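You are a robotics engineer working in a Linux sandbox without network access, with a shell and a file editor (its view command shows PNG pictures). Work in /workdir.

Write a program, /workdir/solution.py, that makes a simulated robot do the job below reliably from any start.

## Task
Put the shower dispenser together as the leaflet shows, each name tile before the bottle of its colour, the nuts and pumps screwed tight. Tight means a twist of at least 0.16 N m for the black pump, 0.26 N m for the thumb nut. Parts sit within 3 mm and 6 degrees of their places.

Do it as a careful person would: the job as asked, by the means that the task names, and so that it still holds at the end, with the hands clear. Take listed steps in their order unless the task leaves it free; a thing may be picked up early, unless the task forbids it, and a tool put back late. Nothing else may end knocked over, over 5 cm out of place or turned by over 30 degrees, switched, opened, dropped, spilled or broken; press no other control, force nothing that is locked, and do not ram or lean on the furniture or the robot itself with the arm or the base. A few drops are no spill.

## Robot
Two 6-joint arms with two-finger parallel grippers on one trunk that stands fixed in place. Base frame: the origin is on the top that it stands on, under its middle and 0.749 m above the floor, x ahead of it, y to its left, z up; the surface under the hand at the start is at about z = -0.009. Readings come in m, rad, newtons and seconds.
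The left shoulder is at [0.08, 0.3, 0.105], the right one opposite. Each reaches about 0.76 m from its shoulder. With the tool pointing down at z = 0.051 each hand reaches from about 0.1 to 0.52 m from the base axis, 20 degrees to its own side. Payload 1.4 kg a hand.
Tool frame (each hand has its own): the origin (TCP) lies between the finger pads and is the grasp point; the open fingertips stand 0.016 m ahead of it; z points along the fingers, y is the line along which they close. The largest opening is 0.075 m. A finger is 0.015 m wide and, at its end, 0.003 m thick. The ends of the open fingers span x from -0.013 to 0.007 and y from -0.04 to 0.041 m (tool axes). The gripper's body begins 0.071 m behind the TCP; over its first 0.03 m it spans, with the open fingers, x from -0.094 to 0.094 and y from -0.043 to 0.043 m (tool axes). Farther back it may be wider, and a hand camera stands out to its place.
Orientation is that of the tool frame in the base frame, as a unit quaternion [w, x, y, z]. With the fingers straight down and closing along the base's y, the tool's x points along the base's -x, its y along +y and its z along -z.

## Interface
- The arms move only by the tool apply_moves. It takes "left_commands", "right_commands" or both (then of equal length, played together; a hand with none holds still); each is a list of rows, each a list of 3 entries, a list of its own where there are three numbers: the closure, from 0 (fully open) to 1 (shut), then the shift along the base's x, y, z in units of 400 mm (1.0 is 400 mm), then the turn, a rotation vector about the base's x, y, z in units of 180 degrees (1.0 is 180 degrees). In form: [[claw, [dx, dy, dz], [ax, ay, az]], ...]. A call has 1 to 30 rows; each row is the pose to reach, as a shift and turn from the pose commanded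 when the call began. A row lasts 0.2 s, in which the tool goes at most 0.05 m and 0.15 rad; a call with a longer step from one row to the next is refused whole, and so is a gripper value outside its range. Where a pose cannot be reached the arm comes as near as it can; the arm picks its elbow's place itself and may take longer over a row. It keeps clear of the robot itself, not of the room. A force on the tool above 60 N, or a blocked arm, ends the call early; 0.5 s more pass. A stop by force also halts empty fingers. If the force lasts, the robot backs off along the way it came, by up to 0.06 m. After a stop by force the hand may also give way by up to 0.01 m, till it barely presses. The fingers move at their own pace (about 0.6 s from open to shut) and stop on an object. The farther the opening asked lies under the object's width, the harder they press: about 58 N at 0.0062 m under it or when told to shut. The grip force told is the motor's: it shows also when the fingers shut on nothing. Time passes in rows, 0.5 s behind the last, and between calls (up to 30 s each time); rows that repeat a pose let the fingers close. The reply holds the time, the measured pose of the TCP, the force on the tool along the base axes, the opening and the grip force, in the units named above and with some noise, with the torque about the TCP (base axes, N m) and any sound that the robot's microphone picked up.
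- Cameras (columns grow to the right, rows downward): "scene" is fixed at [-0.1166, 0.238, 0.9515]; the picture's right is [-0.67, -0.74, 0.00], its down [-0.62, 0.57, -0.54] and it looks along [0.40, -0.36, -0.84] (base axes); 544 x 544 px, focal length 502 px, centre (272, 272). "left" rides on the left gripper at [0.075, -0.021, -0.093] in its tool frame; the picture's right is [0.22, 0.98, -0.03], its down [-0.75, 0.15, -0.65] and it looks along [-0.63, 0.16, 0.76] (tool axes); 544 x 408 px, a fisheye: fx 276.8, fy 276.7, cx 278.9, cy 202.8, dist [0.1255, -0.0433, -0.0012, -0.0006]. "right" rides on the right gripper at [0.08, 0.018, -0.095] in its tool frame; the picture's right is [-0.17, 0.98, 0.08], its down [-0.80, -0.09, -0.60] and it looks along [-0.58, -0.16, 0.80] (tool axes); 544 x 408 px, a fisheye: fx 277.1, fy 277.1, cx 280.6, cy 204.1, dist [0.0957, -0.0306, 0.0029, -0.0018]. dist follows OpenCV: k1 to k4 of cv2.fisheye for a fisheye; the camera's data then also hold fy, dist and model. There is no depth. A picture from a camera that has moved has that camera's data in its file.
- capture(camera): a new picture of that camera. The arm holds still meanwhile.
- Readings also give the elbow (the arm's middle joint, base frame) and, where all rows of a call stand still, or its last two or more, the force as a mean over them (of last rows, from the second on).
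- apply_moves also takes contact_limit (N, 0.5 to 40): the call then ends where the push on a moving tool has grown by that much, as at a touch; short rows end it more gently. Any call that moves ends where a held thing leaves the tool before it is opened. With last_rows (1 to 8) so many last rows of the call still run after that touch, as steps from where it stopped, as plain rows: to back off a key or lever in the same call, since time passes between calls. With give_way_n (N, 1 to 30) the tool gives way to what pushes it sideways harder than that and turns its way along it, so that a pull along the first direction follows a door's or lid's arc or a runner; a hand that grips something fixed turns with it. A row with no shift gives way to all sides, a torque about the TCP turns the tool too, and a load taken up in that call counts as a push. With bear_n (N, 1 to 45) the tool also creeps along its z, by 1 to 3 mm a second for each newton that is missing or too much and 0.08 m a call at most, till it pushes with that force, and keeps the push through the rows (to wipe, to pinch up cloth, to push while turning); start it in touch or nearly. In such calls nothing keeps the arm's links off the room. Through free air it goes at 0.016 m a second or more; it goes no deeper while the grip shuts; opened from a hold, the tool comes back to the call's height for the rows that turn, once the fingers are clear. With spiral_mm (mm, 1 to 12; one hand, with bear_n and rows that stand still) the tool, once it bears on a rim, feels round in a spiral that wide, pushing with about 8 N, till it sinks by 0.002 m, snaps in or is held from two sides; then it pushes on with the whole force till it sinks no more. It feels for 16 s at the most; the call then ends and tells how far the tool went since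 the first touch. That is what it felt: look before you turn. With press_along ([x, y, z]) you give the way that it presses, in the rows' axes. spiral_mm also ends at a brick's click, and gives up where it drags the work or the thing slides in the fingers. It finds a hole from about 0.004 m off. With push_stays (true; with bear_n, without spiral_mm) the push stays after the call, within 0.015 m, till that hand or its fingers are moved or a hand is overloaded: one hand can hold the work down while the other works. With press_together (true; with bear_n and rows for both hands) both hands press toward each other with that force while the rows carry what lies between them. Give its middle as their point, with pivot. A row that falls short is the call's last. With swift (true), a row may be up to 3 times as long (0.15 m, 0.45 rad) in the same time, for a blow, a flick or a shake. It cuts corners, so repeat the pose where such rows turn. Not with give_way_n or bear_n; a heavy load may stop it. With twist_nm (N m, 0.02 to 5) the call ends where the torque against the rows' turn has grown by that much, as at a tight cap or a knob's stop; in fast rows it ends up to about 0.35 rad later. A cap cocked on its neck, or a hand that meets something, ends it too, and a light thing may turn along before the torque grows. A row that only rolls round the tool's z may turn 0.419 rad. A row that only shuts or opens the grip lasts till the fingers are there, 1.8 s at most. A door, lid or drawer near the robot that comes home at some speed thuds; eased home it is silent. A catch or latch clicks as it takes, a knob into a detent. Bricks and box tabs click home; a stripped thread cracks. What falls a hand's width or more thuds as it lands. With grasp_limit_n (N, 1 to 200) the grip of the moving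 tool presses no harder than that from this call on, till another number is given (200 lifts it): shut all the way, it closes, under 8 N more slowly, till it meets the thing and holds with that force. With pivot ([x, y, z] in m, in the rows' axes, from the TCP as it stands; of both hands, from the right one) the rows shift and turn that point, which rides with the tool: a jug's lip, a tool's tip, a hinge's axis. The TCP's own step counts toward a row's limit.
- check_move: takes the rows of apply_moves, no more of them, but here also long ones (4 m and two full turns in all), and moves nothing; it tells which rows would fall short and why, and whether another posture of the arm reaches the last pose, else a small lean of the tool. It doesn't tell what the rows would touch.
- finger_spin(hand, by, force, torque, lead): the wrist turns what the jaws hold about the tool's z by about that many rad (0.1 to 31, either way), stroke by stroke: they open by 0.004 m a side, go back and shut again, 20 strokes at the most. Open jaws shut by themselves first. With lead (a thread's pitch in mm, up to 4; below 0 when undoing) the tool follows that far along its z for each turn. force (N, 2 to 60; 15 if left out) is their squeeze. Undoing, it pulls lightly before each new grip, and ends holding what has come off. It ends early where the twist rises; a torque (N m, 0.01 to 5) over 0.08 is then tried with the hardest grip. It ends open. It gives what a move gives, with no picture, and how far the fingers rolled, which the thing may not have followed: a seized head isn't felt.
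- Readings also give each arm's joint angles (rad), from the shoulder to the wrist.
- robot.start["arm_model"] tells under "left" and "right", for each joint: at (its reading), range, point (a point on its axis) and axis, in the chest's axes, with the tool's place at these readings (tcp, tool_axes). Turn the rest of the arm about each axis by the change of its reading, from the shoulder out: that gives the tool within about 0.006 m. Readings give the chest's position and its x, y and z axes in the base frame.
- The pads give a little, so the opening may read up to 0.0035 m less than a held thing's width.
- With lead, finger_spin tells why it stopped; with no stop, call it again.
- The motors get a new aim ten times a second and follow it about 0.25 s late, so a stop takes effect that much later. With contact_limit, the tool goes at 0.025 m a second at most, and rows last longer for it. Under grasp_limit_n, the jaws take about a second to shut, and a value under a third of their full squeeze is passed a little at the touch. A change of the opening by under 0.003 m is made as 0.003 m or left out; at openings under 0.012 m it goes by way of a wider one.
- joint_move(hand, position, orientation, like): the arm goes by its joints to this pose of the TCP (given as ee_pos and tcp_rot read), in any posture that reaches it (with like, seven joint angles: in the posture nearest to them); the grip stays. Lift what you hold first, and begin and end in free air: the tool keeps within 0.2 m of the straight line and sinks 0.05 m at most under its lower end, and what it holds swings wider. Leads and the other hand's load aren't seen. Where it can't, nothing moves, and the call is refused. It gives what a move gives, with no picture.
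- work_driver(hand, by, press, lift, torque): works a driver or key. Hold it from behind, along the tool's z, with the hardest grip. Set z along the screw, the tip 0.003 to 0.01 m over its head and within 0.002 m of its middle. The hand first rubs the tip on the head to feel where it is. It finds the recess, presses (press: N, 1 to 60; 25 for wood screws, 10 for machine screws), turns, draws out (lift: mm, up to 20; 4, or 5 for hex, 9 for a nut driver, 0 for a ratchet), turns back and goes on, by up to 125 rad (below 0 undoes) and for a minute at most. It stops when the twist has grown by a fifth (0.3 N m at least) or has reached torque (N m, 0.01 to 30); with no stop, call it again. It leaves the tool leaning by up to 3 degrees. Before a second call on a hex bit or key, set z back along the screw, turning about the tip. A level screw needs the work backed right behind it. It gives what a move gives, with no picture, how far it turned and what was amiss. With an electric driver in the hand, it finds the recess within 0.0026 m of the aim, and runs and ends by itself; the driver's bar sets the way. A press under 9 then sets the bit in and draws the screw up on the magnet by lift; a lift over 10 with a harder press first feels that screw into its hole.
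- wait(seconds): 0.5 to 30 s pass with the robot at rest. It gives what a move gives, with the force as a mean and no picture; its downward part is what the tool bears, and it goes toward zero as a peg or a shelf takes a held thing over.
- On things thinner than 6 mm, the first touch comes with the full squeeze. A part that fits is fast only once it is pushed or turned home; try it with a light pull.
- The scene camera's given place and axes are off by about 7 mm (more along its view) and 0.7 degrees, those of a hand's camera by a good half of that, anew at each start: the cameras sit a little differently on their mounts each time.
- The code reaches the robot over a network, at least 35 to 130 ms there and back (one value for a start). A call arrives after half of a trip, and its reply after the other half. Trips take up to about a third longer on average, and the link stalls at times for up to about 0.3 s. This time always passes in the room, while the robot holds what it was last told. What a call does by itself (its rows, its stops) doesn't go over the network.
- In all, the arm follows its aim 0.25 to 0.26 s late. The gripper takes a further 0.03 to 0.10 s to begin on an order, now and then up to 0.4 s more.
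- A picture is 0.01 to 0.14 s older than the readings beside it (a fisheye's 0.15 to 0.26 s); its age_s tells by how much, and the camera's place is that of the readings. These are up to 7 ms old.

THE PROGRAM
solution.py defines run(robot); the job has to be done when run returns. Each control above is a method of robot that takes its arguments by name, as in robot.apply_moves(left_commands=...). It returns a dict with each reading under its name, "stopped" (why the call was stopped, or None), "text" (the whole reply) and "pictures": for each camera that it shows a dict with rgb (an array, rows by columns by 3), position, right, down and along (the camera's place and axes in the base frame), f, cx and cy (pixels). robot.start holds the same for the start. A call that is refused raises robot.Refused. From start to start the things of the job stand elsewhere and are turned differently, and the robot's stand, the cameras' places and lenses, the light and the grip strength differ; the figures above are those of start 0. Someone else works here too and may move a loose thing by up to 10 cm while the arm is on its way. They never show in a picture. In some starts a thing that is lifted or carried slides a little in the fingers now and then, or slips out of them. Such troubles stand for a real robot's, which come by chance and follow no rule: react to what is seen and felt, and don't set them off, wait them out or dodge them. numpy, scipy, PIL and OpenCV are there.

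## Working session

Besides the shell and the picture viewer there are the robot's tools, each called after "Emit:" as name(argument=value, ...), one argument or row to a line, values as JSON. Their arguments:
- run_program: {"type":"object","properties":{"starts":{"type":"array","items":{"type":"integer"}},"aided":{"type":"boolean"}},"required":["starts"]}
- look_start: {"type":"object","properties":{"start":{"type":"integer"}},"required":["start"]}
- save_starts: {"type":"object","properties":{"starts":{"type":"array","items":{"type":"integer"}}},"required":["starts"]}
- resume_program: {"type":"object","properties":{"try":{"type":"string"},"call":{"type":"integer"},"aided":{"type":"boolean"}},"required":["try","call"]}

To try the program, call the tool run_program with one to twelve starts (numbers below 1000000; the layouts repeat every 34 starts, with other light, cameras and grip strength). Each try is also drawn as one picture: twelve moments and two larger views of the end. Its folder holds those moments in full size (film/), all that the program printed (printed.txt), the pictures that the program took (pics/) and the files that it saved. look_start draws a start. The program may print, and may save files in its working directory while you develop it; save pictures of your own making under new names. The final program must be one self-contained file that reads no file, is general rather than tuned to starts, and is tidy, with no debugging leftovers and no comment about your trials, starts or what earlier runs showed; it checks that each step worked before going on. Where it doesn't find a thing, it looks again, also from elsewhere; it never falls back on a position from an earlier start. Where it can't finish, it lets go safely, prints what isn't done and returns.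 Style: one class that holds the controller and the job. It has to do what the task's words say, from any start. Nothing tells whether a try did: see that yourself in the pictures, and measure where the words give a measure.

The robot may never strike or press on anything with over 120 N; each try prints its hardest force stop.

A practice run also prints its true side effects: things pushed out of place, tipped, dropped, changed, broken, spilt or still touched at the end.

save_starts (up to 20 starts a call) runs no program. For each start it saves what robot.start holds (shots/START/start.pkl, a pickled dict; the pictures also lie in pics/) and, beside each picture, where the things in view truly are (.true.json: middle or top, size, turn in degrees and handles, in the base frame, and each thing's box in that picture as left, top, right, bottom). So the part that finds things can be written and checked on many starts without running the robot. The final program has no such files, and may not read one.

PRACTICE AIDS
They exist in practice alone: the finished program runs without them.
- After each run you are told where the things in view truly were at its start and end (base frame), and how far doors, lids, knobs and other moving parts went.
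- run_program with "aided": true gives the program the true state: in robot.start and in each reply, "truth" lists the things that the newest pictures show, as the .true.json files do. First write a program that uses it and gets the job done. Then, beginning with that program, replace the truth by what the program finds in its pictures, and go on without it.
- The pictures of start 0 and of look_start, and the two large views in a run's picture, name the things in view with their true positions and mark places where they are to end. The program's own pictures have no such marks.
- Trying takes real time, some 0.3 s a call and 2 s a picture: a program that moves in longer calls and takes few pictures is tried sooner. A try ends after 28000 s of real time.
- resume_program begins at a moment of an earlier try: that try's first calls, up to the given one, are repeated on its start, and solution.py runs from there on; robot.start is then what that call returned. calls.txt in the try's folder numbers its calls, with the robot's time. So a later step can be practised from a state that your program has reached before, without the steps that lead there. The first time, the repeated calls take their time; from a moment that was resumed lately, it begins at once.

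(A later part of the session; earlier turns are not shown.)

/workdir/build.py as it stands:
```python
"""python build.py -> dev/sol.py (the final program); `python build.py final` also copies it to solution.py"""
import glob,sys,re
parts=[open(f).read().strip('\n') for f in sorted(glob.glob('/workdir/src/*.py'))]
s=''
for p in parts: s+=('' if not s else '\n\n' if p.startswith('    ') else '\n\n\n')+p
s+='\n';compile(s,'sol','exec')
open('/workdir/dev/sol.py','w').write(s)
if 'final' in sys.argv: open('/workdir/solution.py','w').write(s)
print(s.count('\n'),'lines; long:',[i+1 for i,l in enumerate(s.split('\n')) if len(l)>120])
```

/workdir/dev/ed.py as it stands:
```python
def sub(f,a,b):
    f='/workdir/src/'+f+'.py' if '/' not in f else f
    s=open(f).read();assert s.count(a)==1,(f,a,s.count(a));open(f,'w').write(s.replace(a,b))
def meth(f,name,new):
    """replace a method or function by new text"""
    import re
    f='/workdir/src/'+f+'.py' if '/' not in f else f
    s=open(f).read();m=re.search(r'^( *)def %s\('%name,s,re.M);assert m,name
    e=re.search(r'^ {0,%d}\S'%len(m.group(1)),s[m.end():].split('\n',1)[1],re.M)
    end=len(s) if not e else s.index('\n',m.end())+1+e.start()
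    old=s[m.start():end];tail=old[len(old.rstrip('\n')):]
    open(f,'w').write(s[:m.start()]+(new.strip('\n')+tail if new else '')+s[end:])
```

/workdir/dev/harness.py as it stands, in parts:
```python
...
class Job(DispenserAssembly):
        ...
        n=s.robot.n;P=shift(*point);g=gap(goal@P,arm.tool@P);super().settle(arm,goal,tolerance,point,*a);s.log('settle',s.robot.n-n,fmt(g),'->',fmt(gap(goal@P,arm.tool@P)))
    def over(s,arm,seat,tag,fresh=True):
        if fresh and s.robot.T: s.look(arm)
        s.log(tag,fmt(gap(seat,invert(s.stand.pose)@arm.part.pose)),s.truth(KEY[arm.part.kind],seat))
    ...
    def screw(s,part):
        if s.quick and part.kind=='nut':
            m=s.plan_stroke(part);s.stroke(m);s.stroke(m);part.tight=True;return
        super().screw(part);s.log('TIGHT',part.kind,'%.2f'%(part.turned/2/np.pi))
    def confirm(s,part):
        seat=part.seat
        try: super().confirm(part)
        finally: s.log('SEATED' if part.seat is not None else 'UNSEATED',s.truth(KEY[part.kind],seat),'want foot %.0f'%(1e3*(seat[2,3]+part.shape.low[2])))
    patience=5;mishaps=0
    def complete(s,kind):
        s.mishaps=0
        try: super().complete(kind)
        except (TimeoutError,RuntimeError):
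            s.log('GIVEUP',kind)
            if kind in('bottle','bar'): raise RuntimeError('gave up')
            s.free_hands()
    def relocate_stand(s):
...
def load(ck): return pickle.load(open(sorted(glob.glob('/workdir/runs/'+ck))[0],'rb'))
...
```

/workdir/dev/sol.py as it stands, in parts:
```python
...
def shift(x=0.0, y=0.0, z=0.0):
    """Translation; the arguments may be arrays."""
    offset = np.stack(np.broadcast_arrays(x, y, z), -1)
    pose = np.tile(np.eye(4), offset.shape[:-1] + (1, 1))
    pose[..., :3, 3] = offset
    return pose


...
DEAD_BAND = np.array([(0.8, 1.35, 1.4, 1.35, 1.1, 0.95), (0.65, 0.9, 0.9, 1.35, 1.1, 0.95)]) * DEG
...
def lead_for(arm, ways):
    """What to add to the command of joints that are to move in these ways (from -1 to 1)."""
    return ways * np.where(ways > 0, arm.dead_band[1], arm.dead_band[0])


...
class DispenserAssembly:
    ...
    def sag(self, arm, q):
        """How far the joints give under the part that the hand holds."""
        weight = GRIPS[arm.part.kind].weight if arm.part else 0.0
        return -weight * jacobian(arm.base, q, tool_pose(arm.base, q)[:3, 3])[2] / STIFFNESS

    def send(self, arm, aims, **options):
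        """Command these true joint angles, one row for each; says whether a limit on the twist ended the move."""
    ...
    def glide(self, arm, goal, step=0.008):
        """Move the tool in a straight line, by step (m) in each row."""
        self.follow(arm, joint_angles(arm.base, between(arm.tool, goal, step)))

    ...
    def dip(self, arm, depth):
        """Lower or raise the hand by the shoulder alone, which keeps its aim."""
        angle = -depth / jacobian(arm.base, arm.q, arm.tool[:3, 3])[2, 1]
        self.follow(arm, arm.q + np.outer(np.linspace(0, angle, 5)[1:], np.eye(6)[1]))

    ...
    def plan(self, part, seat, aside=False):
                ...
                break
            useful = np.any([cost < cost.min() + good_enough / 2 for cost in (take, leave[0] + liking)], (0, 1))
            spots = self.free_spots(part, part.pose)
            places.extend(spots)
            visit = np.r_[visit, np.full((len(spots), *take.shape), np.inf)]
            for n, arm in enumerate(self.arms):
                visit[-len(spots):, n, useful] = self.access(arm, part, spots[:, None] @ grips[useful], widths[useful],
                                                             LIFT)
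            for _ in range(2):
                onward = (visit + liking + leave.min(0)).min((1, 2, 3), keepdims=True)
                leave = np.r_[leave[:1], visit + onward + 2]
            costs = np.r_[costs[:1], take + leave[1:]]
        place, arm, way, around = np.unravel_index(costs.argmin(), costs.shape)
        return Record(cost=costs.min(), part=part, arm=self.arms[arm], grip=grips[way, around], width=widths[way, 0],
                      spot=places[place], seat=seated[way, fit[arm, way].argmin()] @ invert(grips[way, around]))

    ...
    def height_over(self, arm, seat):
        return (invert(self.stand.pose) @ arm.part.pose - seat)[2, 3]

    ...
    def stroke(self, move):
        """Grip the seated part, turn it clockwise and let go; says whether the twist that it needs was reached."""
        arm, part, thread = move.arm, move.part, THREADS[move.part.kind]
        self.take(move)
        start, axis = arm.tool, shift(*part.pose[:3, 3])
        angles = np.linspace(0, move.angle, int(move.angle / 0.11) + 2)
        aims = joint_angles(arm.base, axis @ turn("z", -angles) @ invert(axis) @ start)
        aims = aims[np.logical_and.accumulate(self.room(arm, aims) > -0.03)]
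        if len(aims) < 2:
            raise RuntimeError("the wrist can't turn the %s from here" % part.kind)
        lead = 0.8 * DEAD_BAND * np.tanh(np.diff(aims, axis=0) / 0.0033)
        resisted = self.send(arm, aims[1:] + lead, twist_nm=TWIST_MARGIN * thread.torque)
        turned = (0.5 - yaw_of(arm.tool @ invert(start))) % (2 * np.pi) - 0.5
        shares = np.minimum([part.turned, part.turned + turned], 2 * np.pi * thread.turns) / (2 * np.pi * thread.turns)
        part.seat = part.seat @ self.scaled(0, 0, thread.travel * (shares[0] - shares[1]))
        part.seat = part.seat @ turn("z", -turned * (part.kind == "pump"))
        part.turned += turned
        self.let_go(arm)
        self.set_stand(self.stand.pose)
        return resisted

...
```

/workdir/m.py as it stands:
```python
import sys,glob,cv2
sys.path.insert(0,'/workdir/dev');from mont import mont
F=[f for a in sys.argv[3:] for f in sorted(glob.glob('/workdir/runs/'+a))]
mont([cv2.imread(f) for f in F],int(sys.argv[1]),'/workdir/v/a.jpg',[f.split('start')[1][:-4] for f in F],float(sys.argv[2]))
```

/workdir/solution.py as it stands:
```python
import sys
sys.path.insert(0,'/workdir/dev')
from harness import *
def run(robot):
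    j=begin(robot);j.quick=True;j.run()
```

```bash
cd /workdir && python m.py 2 0.9 '033_start3/o_0159_held*' '033_start3/o_0243_side*' && cd dev && python - <<'E'
from worlds import *
for s in(3,4,5,8,16):
    for f in sorted(glob.glob('/workdir/runs/033_start%d/ck_*'%s))[2:3]:
        j=pickle.load(open(f,'rb'))[0];print(s,f[-16:],[(a.dead_band/DEAD_BAND).round(1).tolist() for a in j.arms])
E
```

```text
3 _0464_mishap.pkl [[[1.0, 1.0, 1.0, 1.0, 1.0, 1.0], [1.0, 1.0, 1.0, 1.0, 1.0, 1.0]], [[1.2, 0.8, 1.0, 1.0, 0.7, 0.9], [1.0, 1.4, 1.2, 0.9, 1.0, 0.8]]]
4 _0475_mishap.pkl [[[0.9, 0.8, 1.0, 0.9, 0.9, 1.0], [1.3, 1.4, 1.0, 0.8, 0.7, 1.2]], [[1.0, 1.0, 1.0, 1.0, 1.0, 1.0], [1.0, 1.0, 1.0, 1.0, 1.0, 1.0]]]
5 _0472_mishap.pkl [[[1.0, 1.1, 1.0, 0.8, 1.0, 1.0], [1.0, 1.4, 1.0, 0.7, 0.9, 0.8]], [[1.0, 1.0, 1.0, 1.0, 1.0, 1.0], [1.0, 1.0, 1.0, 1.0, 1.0, 1.0]]]
8 _0491_mishap.pkl [[[1.0, 1.0, 1.0, 1.0, 1.0, 1.0], [1.0, 1.0, 1.0, 1.0, 1.0, 1.0]], [[1.0, 0.8, 1.0, 1.1, 0.6, 0.8], [1.0, 1.4, 1.2, 1.0, 1.4, 1.3]]]
16 ck_0183_take.pkl [[[1.0, 1.0, 1.0, 1.3, 1.1, 1.1], [1.0, 1.4, 1.0, 1.0, 1.0, 1.1]], [[1.0, 1.0, 1.0, 1.0, 1.0, 1.0], [1.0, 1.0, 1.0, 1.0, 1.0, 1.0]]]
```

View /workdir/v/a.jpg

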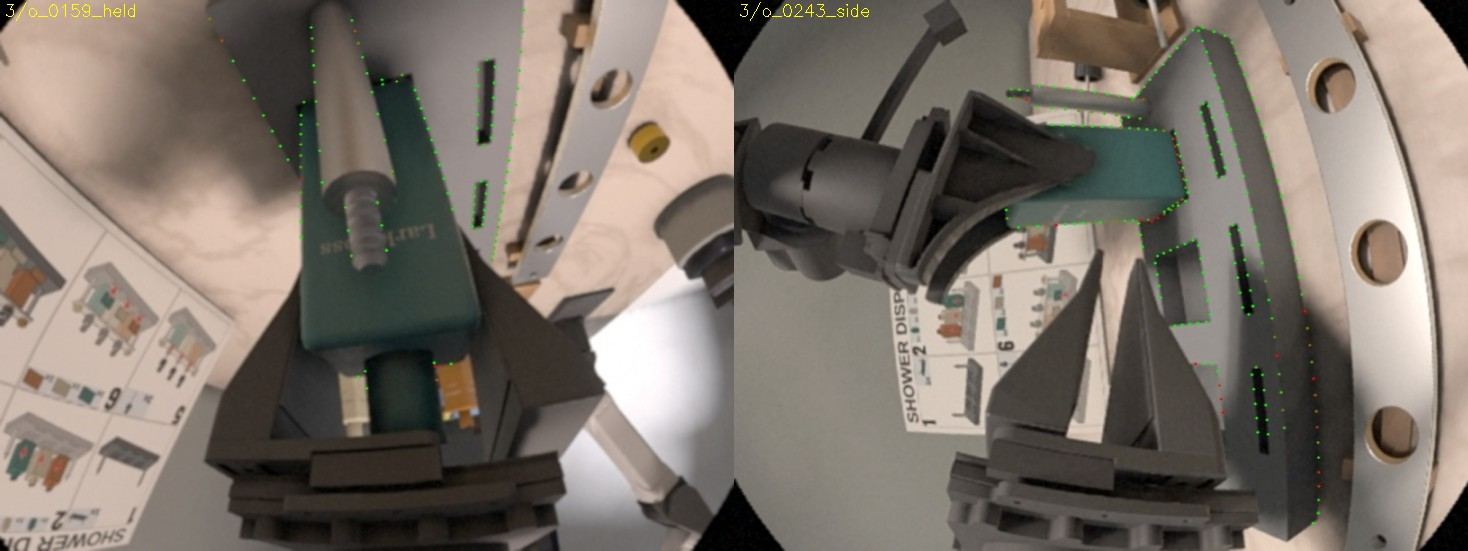

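```bash
cd /workdir/dev && python - <<'E'
from ed import *
sub('70_handling','''            for _ in range(2):
                self.dip(arm, max(self.height_over(arm, seat) - mouth, 0) + 0.004)
            self.sight''','''            self.dip(arm, max(self.height_over(arm, seat) - mouth, 0) + 0.005)
            self.glide(arm, shift(z=-min(mouth, 0.008) - 0.002) @ arm.tool, 0.003)
            self.sight''')
sub('70_handling','lead = 0.8 * DEAD_BAND * np.tanh(np.diff(aims, axis=0) / 0.0033)','lead = 0.8 * lead_for(arm, np.tanh(np.diff(aims, axis=0) / 0.0033))')
sub('/workdir/dev/harness.py','''    def over(s,arm''','''    def send(s,arm,aims,**k):
        q=arm.q;r=super().send(arm,aims,**k);who=sys._getframe(1).f_code.co_name
        if who=='follow': who=sys._getframe(2).f_code.co_name
        if who in('settle','dip','glide'): pickle.dump((who,arm.name,arm.part.kind if arm.part else '',q,np.array(aims[-2]),np.array(aims[-1]),arm.q,s.sag(arm,q),s.robot.n),open('pulses.pkl','ab'))
        return r
    def over(s,arm''')
sub('/workdir/dev/harness.py','patience=5','patience=3')
E
cd .. && python build.py && python -m pyflakes dev/sol.py 2>&1 | head; rm -rf runs/033_start*/pics runs/029_start*/pics
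```

```text
1785 lines; long: []
python3.13: No module named pyflakes
```

Emit:
run_program(
  starts=[3,4,16,0],
  aided=true,
)

```text
start 3: the program ran to its end; ended at 1304 s after 702 calls; force stops 0; side effects: none; picture: runs/034_start3/film.png
truly, at the start (base frame, m): orange bottle middle [0.253, 0.372, 0.063], turned 36.0 degrees; orange name tile middle [0.221, 0.277, 0.018], turned 84.0 degrees; cream bottle middle [0.438, 0.291, 0.063], turned -68.0 degrees; cream name tile middle [0.205, 0.12, 0.018], turned 84.0 degrees; teal bottle middle [0.45, -0.113, 0.063], turned 122.0 degrees; teal name tile middle [0.213, 0.198, 0.018], turned 84.0 degrees; locking bar middle [0.205, -0.089, 0.011], turned -87.0 degrees; black pump middle [0.319, -0.301, 0.023], turned -15.0 degrees; black pump middle [0.49, -0.322, 0.007], turned -18.0 degrees; black pump middle [0.174, -0.482, 0.022], turned 94.0 degrees; thumb nut middle [0.162, -0.357, 0.002], turned 13.0 degrees; thumb nut middle [0.142, -0.111, 0.002], turned -10.0 degrees; pump holder middle [0.363, -0.396, 0.046], turned -87.0 degrees; tile holder middle [0.213, 0.198, 0.002], turned -96.0 degrees; dispenser stand middle [0.322, -0.088, 0.062], turned -86.0 degrees; leaflet middle [0.626, -0.129, 0.123], turned -90.0 degrees
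truly, at the end (base frame, m): orange bottle middle [0.332, -0.009, 0.071], turned 5.0 degrees; orange name tile middle [0.221, 0.277, 0.018], turned 84.0 degrees; cream bottle middle [0.469, 0.273, 0.019], turned 36.0 degrees; cream name tile middle [0.205, 0.12, 0.018], turned 84.0 degrees; teal bottle middle [0.345, -0.166, 0.071], turned -176.0 degrees; teal name tile middle [0.213, 0.198, 0.018], turned 84.0 degrees; locking bar middle [0.205, -0.089, 0.011], turned -87.0 degrees; black pump middle [0.319, -0.301, 0.023], turned -15.0 degrees; black pump middle [0.49, -0.322, 0.007], turned -18.0 degrees; black pump middle [0.174, -0.482, 0.022], turned 94.0 degrees; thumb nut middle [0.162, -0.357, 0.002], turned 13.0 degrees; thumb nut middle [0.142, -0.111, 0.002], turned -10.0 degrees; pump holder middle [0.363, -0.396, 0.046], turned -87.0 degrees; tile holder middle [0.213, 0.198, 0.002], turned -96.0 degrees
Mishap: the bottle does not go in
Mishap: the bottle is out of reach
Mishap: the bottle is out of reach
Stopped: gave up
Not done: 1 x bottle, 1 x bar, 2 x nut, 3 x pump, 3 x tile

start 4: the program ran to its end; ended at 554 s after 253 calls; force stops 0; side effects: none; picture: runs/034_start4/film.png
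truly, at the start (base frame, m): orange bottle middle [0.485, 0.574, 0.059], turned 154.0 degrees; orange name tile middle [0.33, 0.611, 0.016], turned 77.0 degrees; cream bottle middle [0.13, 0.378, 0.059], turned -178.0 degrees; cream name tile middle [0.295, 0.465, 0.016], turned 77.0 degrees; teal bottle middle [0.144, 0.548, 0.059], turned -144.0 degrees; teal name tile middle [0.312, 0.538, 0.016], turned 77.0 degrees; locking bar middle [0.246, 0.223, 0.009], turned 85.0 degrees; black pump middle [0.215, 0.039, 0.005], turned 48.0 degrees; black pump middle [0.488, 0.278, 0.02], turned 43.0 degrees; black pump middle [0.254, -0.115, 0.005], turned -69.0 degrees; thumb nut middle [0.125, 0.049, 0.0], turned -155.0 degrees; thumb nut middle [0.517, 0.185, 0.0], turned -7.0 degrees; dispenser stand middle [0.344, 0.208, 0.058], turned -95.0 degrees; pump holder middle [0.402, -0.128, 0.043], turned -113.0 degrees; bar rest middle [0.246, 0.223, 0.0], turned -94.0 degrees; tile holder middle [0.312, 0.538, 0.001], turned -103.0 degrees
truly, at the end (base frame, m): orange bottle middle [0.366, 0.282, 0.067], turned -4.0 degrees; orange name tile middle [0.33, 0.611, 0.016], turned 77.0 degrees; cream bottle middle [0.132, 0.381, 0.059], turned -178.0 degrees; cream name tile middle [0.295, 0.465, 0.016], turned 77.0 degrees; teal bottle middle [0.353, 0.131, 0.067], turned 85.0 degrees; teal name tile middle [0.312, 0.538, 0.016], turned 77.0 degrees; locking bar middle [0.246, 0.223, 0.009], turned 85.0 degrees; black pump middle [0.215, 0.039, 0.005], turned 48.0 degrees; black pump middle [0.488, 0.278, 0.02], turned 43.0 degrees; thumb nut middle [0.125, 0.049, 0.0], turned -155.0 degrees; thumb nut middle [0.517, 0.185, 0.0], turned -7.0 degrees; dispenser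 stand middle [0.344, 0.208, 0.058], turned -95.0 degrees; bar rest middle [0.246, 0.223, 0.0], turned -94.0 degrees; pump holder middle [0.402, -0.128, 0.043], turned -113.0 degrees
Mishap: the left arm falls short
Mishap: the left arm falls short
Mishap: the left arm falls short
Stopped: gave up
Not done: 1 x bottle, 1 x bar, 2 x nut, 3 x pump, 3 x tile

start 16: the program ran to its end; ended at 3000 s after 1568 calls; force stops 0; side effects: none; picture: runs/034_start16/film.png
truly, at the start (base frame, m): orange bottle middle [0.359, 0.56, 0.054], turned 99.0 degrees; orange name tile middle [0.147, 0.588, 0.014], turned -81.0 degrees; cream bottle middle [0.302, 0.501, 0.054], turned -19.0 degrees; cream name tile middle [0.158, 0.519, 0.014], turned -81.0 degrees; teal bottle middle [0.375, 0.399, 0.054], turned -2.0 degrees; teal name tile middle [0.169, 0.449, 0.014], turned 99.0 degrees; locking bar middle [0.166, 0.257, 0.008], turned 89.0 degrees; black pump middle [0.243, -0.074, 0.011], turned 165.0 degrees; black pump middle [0.367, -0.209, 0.012], turned 50.0 degrees; black pump middle [0.347, 0.04, 0.011], turned 55.0 degrees; thumb nut middle [0.049, 0.071, -0.001], turned 56.0 degrees; thumb nut middle [0.15, -0.173, -0.001], turned 77.0 degrees; dispenser stand middle [0.313, 0.189, 0.053], turned -73.0 degrees; pump holder middle [0.346, -0.09, 0.039], turned -84.0 degrees; leaflet middle [0.613, 0.187, 0.127], turned -86.0 degrees; bar rest middle [0.166, 0.257, -0.001], turned -91.0 degrees
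truly, at the end (base frame, m): orange bottle middle [0.306, 0.261, 0.062], turned 17.0 degrees; orange name tile middle [0.256, 0.246, 0.023], turned -73.0 degrees; cream bottle middle [0.328, 0.194, 0.062], turned -73.0 degrees; cream name tile middle [0.277, 0.179, 0.023], turned -73.0 degrees; teal bottle middle [0.348, 0.126, 0.062], turned -72.0 degrees; teal name tile middle [0.361, 0.598, -0.005], turned -32.0 degrees; locking bar middle [0.327, 0.195, 0.102], turned -73.0 degrees; black pump middle [0.326, 0.201, 0.092], turned -171.0 degrees; black pump middle [0.347, 0.133, 0.092], turned -173.0 degrees; black pump middle [0.307, 0.254, 0.096], turned 3.0 degrees; thumb nut middle [0.292, 0.311, 0.117], turned -132.0 degrees; thumb nut middle [0.363, 0.077, 0.117], turned 160.0 degrees; dispenser stand middle [0.313, 0.189, 0.053], turned -73.0 degrees; bar rest middle [0.166, 0.257, -0.001], turned -91.0 degrees
Mishap: something keeps the fingers from the pump
Mishap: the pump does not go in
Mishap: the pump is not in the fingers as it should be
Mishap: stopped in row 16 (left hand): the held thing left the tool; the commanded pose is now the measured one
Mishap: the tile is not in the fingers as it should be
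Mishap: the tile is not where it was
Not done: 1 x pump, 1 x tile

start 0: the program ran to its end; ended at 2975 s after 1582 calls; force stops 0; side effects: none; picture: runs/034_start0/film.png
truly, at the start (base frame, m): orange bottle middle [0.406, 0.202, 0.062], turned 49.0 degrees; orange name tile middle [0.264, 0.168, 0.015], turned -93.0 degrees; cream bottle middle [0.109, -0.017, 0.062], turned -9.0 degrees; cream name tile middle [0.26, 0.088, 0.015], turned -93.0 degrees; teal bottle middle [0.442, -0.17, 0.062], turned -24.0 degrees; teal name tile middle [0.257, 0.007, 0.015], turned 87.0 degrees; locking bar middle [0.185, -0.17, 0.007], turned 92.0 degrees; black pump middle [0.107, -0.559, 0.012], turned -120.0 degrees; black pump middle [0.198, -0.595, 0.004], turned -37.0 degrees; black pump middle [0.455, -0.367, 0.01], turned 59.0 degrees; thumb nut middle [0.085, -0.492, -0.001], turned 129.0 degrees; thumb nut middle [0.176, -0.577, -0.001], turned -165.0 degrees; dispenser stand middle [0.326, -0.236, 0.061], turned -88.0 degrees; tile holder middle [0.26, 0.088, -0.001], turned -93.0 degrees; pump holder middle [0.382, -0.567, 0.104], turned -57.0 degrees; bar rest middle [0.185, -0.17, -0.003], turned -95.0 degrees
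truly, at the end (base frame, m): orange bottle middle [0.341, -0.154, 0.07], turned 2.0 degrees; orange name tile middle [0.28, -0.157, 0.026], turned -88.0 degrees; cream bottle middle [0.344, -0.235, 0.07], turned -88.0 degrees; cream name tile middle [0.283, -0.238, 0.026], turned -88.0 degrees; teal bottle middle [0.347, -0.316, 0.07], turned -88.0 degrees; teal name tile middle [0.286, -0.318, 0.026], turned -88.0 degrees; locking bar middle [0.345, -0.235, 0.117], turned -88.0 degrees; black pump middle [0.35, -0.239, 0.105], turned 55.0 degrees; black pump middle [0.348, -0.156, 0.105], turned 78.0 degrees; black pump middle [0.353, -0.321, 0.105], turned 50.0 degrees; thumb nut middle [0.348, -0.375, 0.135], turned -13.0 degrees; thumb nut middle [0.339, -0.095, 0.135], turned -17.0 degrees; dispenser stand middle [0.326, -0.236, 0.061], turned -88.0 degrees; pump holder middle [0.382, -0.567, 0.104], turned -57.0 degrees
Mishap: something keeps the fingers from the pump
Mishap: the seat is out of reach with this grip
The dispenser is assembled.
```

```bash
cd /workdir && ls && wc -l src/*.py && ls runs | tail -20
```

```text
build.py
data
dev
lay.py
lg.sh
m.py
pics
runs
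shots
solution.py
src
start0
v
z.py
  116 src/00_geometry.py
  128 src/10_arm.py
  120 src/20_shapes.py
  102 src/25_parts.py
  150 src/30_vision.py
  133 src/35_calibration.py
  148 src/40_finding.py
   62 src/45_grips.py
  117 src/50_motion.py
   83 src/55_paths.py
  228 src/60_seeing.py
   82 src/65_planning.py
  209 src/70_handling.py
   86 src/80_job.py
 1764 total
032_start32
032_start33
032_start41
032_start43
033_start0
033_start1
033_start10
033_start13
033_start16
033_start19
033_start25
033_start3
033_start33
033_start4
033_start5
033_start8
034_start0
034_start16
034_start3
034_start4
```

```bash
cd /workdir && cat src/70_handling.py src/80_job.py
```

```text
    # ------------------------------------------------------------ handling

    def take(self, move):
        """Grip the part after a last look at it."""
        arm, part, back = move.arm, move.part, shift(z=-GRIPS[move.part.kind].back)
        self.move, part.inspected = move, False
        if np.isinf(move.cost):
            raise RuntimeError("the %s is out of reach" % part.kind)
        self.open_to(arm, move.width + SPARE)
        self.travel(arm, joint_angles(arm.base, part.pose @ move.grip @ back))
        views = [self.look(arm)]
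        if part.seat is not None:
            self.set_stand(self.see_stand(views, part))
        elif self.refit(views, part, (0.008, 0.004, 0.002)) < 0.7 * STOCK[part.kind][1]:
            raise RuntimeError("the %s is not where it was" % part.kind)
        move.origin, goal = part.pose, part.pose @ move.grip
        self.settle(arm, goal @ back, 0.002)
        self.glide(arm, goal)
        self.settle(arm, goal)
        if length(gap(arm.tool, goal)[:3]) > 0.005:
            self.glide(arm, goal @ back)
            raise RuntimeError("something keeps the fingers from the %s" % part.kind)
        slack = gap(invert(move.grip), invert(arm.tool) @ part.pose) * [1, 0, 1, 0, 1, 0]
        arm.part, arm.width, arm.grasp = part, move.width, invert(nudge(invert(move.grip), slack))
        self.open_to(arm, 0)
        self.check_grip(arm)

    def holds(self, arm):
        return -min(0.005, 0.8 * arm.width) < arm.opening - arm.width < 0.003

    def check_grip(self, arm):
        if not self.holds(arm):
            raise RuntimeError("the %s is not in the fingers as it should be" % arm.part.kind)

    def edge_away(self, arm, goal):
        """Glide toward the goal as far as the arm reaches and comes no nearer to anything than it should."""
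        q = np.r_[[arm.q], joint_angles(arm.base, between(arm.tool, goal, 0.008))]
        free = self.clearances(arm, q, self.besides(arm.part))
        fine = (self.room(arm, q) > -0.06) & (free > np.minimum(free[0], 0) - 0.004).all(1)
        if fine[1]:
            self.follow(arm, q[1:][np.logical_and.accumulate(fine[1:])])

    def let_go(self, arm):
        part, arm.part = arm.part, None
        self.open_to(arm, max(arm.width, arm.opening) + SPARE)
        self.edge_away(arm, arm.tool @ shift(z=-GRIPS[part.kind].back))

    def see_held(self, arm, views, tries):
        """Correct the held part's pose in the fingers; with more tries it is found even if it has slid."""
        self.check_grip(arm)
        part, axes, best = arm.part, arm.tool[:3, :3], Record(pose=arm.part.pose, share=-1)
        steps = np.kron(np.eye(2), axes)
        steps[:3, 3:] = np.cross(axes.T, part.pose[:3, 3] - arm.tool[:3, 3]).T
        spread = steps * [0.001, 0.0005, 0.001, 0.01, 0.02, 0.012]
        for n in range(tries):
            slide = spread @ (self.random.normal(0, 3.5, 6) * (self.random.random(6) < 0.4)) * (n > 0)
            fit = fit_outline(views, part.shape, nudge(best.pose, slide), spread, (0.004, 0.002, 0.001),
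                              self.besides(part))
            fit.share -= (n > 0) * 0.8 / (fit.count + 1) ** 0.5
            best = max(best, fit, key=lambda fit: fit.share)
        part.pose, arm.grasp = best.pose, invert(best.pose) @ arm.tool
        return best.share

    def put_down(self, arm, spot):
        self.travel(arm, joint_angles(arm.base, shift(z=LIFT) @ spot @ arm.grasp))
        if arm.part.kind != "pump":
            self.see_held(arm, [self.look(arm)], 12)
        self.glide(arm, shift(z=-0.002) @ spot @ arm.grasp, 0.005)
        self.let_go(arm)

    def watch(self, arm, level):
        """Bring the other hand's camera to where it sees the held part from the side, down to this level."""
        _, across, ahead, place = arm.tool[:3].T
        point = 0.3 * place + 0.7 * apply(arm.part.pose, level * Z)[0]
        _, other, q = self.viewpoint(self.other(arm), point, 0.18 - level / 2,
                                     lambda ways: -4 * np.abs(ways @ across) - ways @ ahead,
                                     [hand_of(arm), *self.besides(arm.part)])
        self.open_to(other, 0.013)
        with contextlib.suppress(RuntimeError):
            self.travel(other, q)

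    def sight(self, arm, seat, tries=1):
        """Look at the held part and the stand together, with the other hand too if that stands by."""
        mark, views = None, [self.look(eye) for eye in (arm, self.other(arm)) if not self.parked(eye)]
        if arm.part.kind == "pump":
            mark = min(self.fitted("bottle"), key=lambda bottle: abs(bottle.seat[0, 3] - seat[0, 3]))
        self.set_stand(self.see_stand(views[:1], mark))
        for view in views[1:]:
            view.pose = self.stand.pose @ invert(self.see_stand([view], mark)) @ view.pose
        self.see_held(arm, views, tries)

    def height_over(self, arm, seat):
        return (invert(self.stand.pose) @ arm.part.pose - seat)[2, 3]

    def hover(self, arm, aim, level, tolerance):
        """Hold the part where a short dip brings it to the aim, most exactly so at this level of the part."""
        goal, point = self.stand.pose @ aim @ arm.grasp, apply(invert(arm.grasp), level * Z)[0]
        q = joint_angles(arm.base, goal)
        if not self.room(arm, q) > -0.04:
            raise RuntimeError("the seat is out of reach with this grip")
        q[1] += (0.002 + 4 * tolerance) / jacobian(arm.base, q, goal[:3, 3])[2, 1]
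        self.settle(arm, tool_pose(arm.base, q), tolerance, point, GRIPS[arm.part.kind].lever)

    def peck(self, arm, seat, mouth, level, play):
        """Dip the part at the mouth, each time a little farther aside, until it goes in; says whether it did."""
        for n in range(8):
            aside = 0.8 * play * n ** 0.5 * np.exp(2.4j * n)
            self.hover(arm, shift(aside.real, aside.imag, mouth) @ seat, level, 0.4 * play)
            self.dip(arm, max(self.height_over(arm, seat) - mouth, 0) + 0.005)
            self.glide(arm, shift(z=-min(mouth, 0.008) - 0.002) @ arm.tool, 0.003)
            self.sight(arm, seat)
            if self.height_over(arm, seat) < max(mouth - 0.004, mouth / 2):
                return True
            self.dip(arm, self.height_over(arm, seat) - mouth - 0.004)
        return False

    def lower(self, arm, seat, height):
        """Lower the part bit by bit to this height over its seat, as long as it follows."""
        before = np.inf
        while height + 0.001 < self.height_over(arm, seat) < before - 0.002:
            before = self.height_over(arm, seat)
            self.glide(arm, self.stand.pose @ shift(z=max(before - 0.016, height)) @ seat @ arm.grasp, 0.005)

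    def insert(self, arm, seat, watched):
        """Aim the part by sight and work it down into its seat; says whether it got there."""
        for n, (mouth, level, play) in enumerate(self.scale * np.array(GRIPS[arm.part.kind].mouths)):
            if n:
                self.park(self.other(arm))
                self.lower(arm, seat, mouth + 0.006)
                if self.height_over(arm, seat) > mouth + 0.015:
                    return False
            if watched:
                self.watch(arm, level)
            if not n:
                self.sight(arm, seat, 20)
                self.hover(arm, shift(z=mouth) @ seat, level, 0.0012)
            self.sight(arm, seat)
            if not self.peck(arm, seat, mouth, level, play):
                return False
        self.lower(arm, seat, -0.002)
        return self.height_over(arm, seat) < 0.006

    def withdraw(self, arm, seat):
        """Raise the held part out of its seat."""
        depth = rise_of(arm.part, self.scale) - self.height_over(arm, seat)
        if depth > 0 and length(gap(self.stand.pose @ seat, arm.part.pose)[:2]) < 0.03:
            self.edge_away(arm, shift(z=depth + 0.002) @ arm.tool)

    def fit(self, arm, seat):
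        """Carry the held part to its seat, put it in and see that it is there."""
        part, rise = arm.part, shift(z=rise_of(arm.part, self.scale))
        self.travel(arm, joint_angles(arm.base, rise @ self.stand.pose @ seat @ arm.grasp))
        for watched in (part.kind in THREADS or arm.width < 0.01, True, True):
            if self.insert(arm, seat, watched):
                self.let_go(arm)
                part.seat = upright(seat)
                return self.confirm(part)
            self.withdraw(arm, seat)
        raise RuntimeError("the %s does not go in" % part.kind)

    def confirm(self, part):
        """Check that the part sits in its seat; if it doesn't, it counts as loose again."""
        views = []
        for _ in range(2):
            views += self.look_at(apply(part.pose, part.shape.high * Z)[0], 0.13 + part.shape.radius, 2, part)
            self.set_stand(self.see_stand(views))
            fit = fit_outline(views, part.shape, part.pose, flat(0.002, 0.03, 0.003, 0.02), (0.008, 0.004, 0.002),
                              self.besides(part))
            miss = gap(part.pose, fit.pose)
            if fit.share > 0.7 * STOCK[part.kind][1] and length(miss[:3]) < 0.004 and length(miss[3:5]) < 6 * DEG:
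                return
        part.pose, part.seat = fit.pose, None
        raise RuntimeError("the %s does not sit in its place" % part.kind)

    def stroke(self, move):
        """Grip the seated part, turn it clockwise and let go; says whether the twist that it needs was reached."""
        arm, part, thread = move.arm, move.part, THREADS[move.part.kind]
        self.take(move)
        start, axis = arm.tool, shift(*part.pose[:3, 3])
        angles = np.linspace(0, move.angle, int(move.angle / 0.11) + 2)
        aims = joint_angles(arm.base, axis @ turn("z", -angles) @ invert(axis) @ start)
        aims = aims[np.logical_and.accumulate(self.room(arm, aims) > -0.03)]
        if len(aims) < 2:
            raise RuntimeError("the wrist can't turn the %s from here" % part.kind)
        lead = 0.8 * lead_for(arm, np.tanh(np.diff(aims, axis=0) / 0.0033))
        resisted = self.send(arm, aims[1:] + lead, twist_nm=TWIST_MARGIN * thread.torque)
        turned = (0.5 - yaw_of(arm.tool @ invert(start))) % (2 * np.pi) - 0.5
        shares = np.minimum([part.turned, part.turned + turned], 2 * np.pi * thread.turns) / (2 * np.pi * thread.turns)
        part.seat = part.seat @ self.scaled(0, 0, thread.travel * (shares[0] - shares[1]))
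        part.seat = part.seat @ turn("z", -turned * (part.kind == "pump"))
        part.turned += turned
        self.let_go(arm)
        self.set_stand(self.stand.pose)
        return resisted

    def screw(self, part):
        """Turn the seated part until it has run down its thread and has twice resisted with the twist asked for."""
        run_down, resisted = 2 * np.pi * THREADS[part.kind].turns, 0
        move = self.plan_stroke(part)
        for _ in range(60):
            resisted = (resisted + 1) * self.stroke(move)
            if resisted > 1 or part.turned > run_down + 4 * np.pi * (part.failures + 1):
                break
            if part.kind == "pump":
                move = self.plan_stroke(part)
        self.confirm(part)
        part.tight = resisted > 1 and (part.turned > 0.75 * run_down or part.failures > 2)
        if not part.tight:
            raise RuntimeError("the %s does not come tight as it should" % part.kind)
    # ------------------------------------------------------------ the steps

    def choices(self, kind):
        """The loose parts of this kind, each with the seat that it would go to next."""
        seats = [self.scaled(*place) for place in SEATS[kind]]
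        if kind in ("bottle", "tile"):
            by_colour = sorted(self.all_of(kind), key=lambda part: part.redness)
            return [(part, seats[place]) for part, place in zip(by_colour, self.order) if part.seat is None]
        empty = [seat for seat in seats if all(abs(part.seat[0, 3] - seat[0, 3]) > 0.01 for part in self.fitted(kind))]
        return [(part, seat) for part in self.loose(kind) for seat in empty[:1 if len(empty) > 2 else 2]]

    def left_to_do(self, kind):
        return len(SEATS[kind]) - sum(part.tight for part in self.fitted(kind))

    def advance(self, kind):
        """Do the next thing for the parts of this kind."""
        for part in self.fitted(kind):
            if not part.tight:
                return self.screw(part)
        self.locate(kind)
        move = min((self.plan(part, seat) for part, seat in self.choices(kind)), key=lambda move: move.cost)
        if move.cost > 12 and kind == "nut":
            self.locate("pump")
            for pump, seat in self.choices("pump"):
                if clearance(np.r_[centre_of(move.part), 0.03][None, None], pump)[0] < 0:
                    move = self.plan(pump, seat, True)
                    break
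        self.take(move)
        self.glide(move.arm, shift(z=LIFT) @ move.arm.tool)
        if move.spot is None:
            return self.fit(move.arm, move.seat)
        return self.put_down(move.arm, move.spot)

    def free_hands(self):
        """Put down what a hand still carries, or let go of what it grips."""
        for arm in self.arms:
            part = arm.part
            if not part:
                continue
            lifted = length(gap(self.move.origin, part.pose)[:3]) > 0.008
            if part.seat is None and lifted and self.holds(arm):
                self.withdraw(arm, self.move.seat)
                spots = np.r_[[self.move.origin], self.free_spots(part, self.move.origin)]
                costs = self.access(arm, part, spots @ arm.grasp, arm.width, LIFT) + self.random.random(len(spots))
                self.put_down(arm, spots[np.argmin(np.r_[99, costs[1:]])])
            else:
                self.let_go(arm)
                if part.seat is None and lifted:
                    self.things = self.besides(part)

    def complete(self, kind):
        """Fit all parts of this kind, taking up the work anew after each mishap."""
        mishaps, upset = 0, False
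        for _ in range(40):
            if not self.left_to_do(kind):
                return
            try:
                if upset:
                    self.free_hands()
                    self.relocate_stand()
                upset, self.move = False, None
                self.advance(kind)
            except (RuntimeError, self.robot.Refused) as mishap:
                print("Mishap:", mishap)
                mishaps, upset = mishaps + (1 if self.move else 4), True
                if self.move:
                    self.move.part.failures += 1
                if mishaps > 11:
                    break
        raise RuntimeError("giving up on the %ss" % kind)

    def run(self):
        """Do the job, leave the hands clear and say what isn't done."""
        steps = [self.take_stock] + [functools.partial(self.complete, kind) for kind in SEATS]
        for stage in (steps, [self.free_hands], *([functools.partial(self.park, arm)] for arm in self.arms)):
            try:
                for step in stage:
                    step()
            except (RuntimeError, self.robot.Refused) as reason:
                print("Stopped:", reason)
        undone = ["%d x %s" % (self.left_to_do(kind), kind) for kind in SEATS if self.left_to_do(kind)]
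        print("Not done: " + ", ".join(undone) if undone else "The dispenser is assembled.")


def run(robot):
    DispenserAssembly(robot).run()
```

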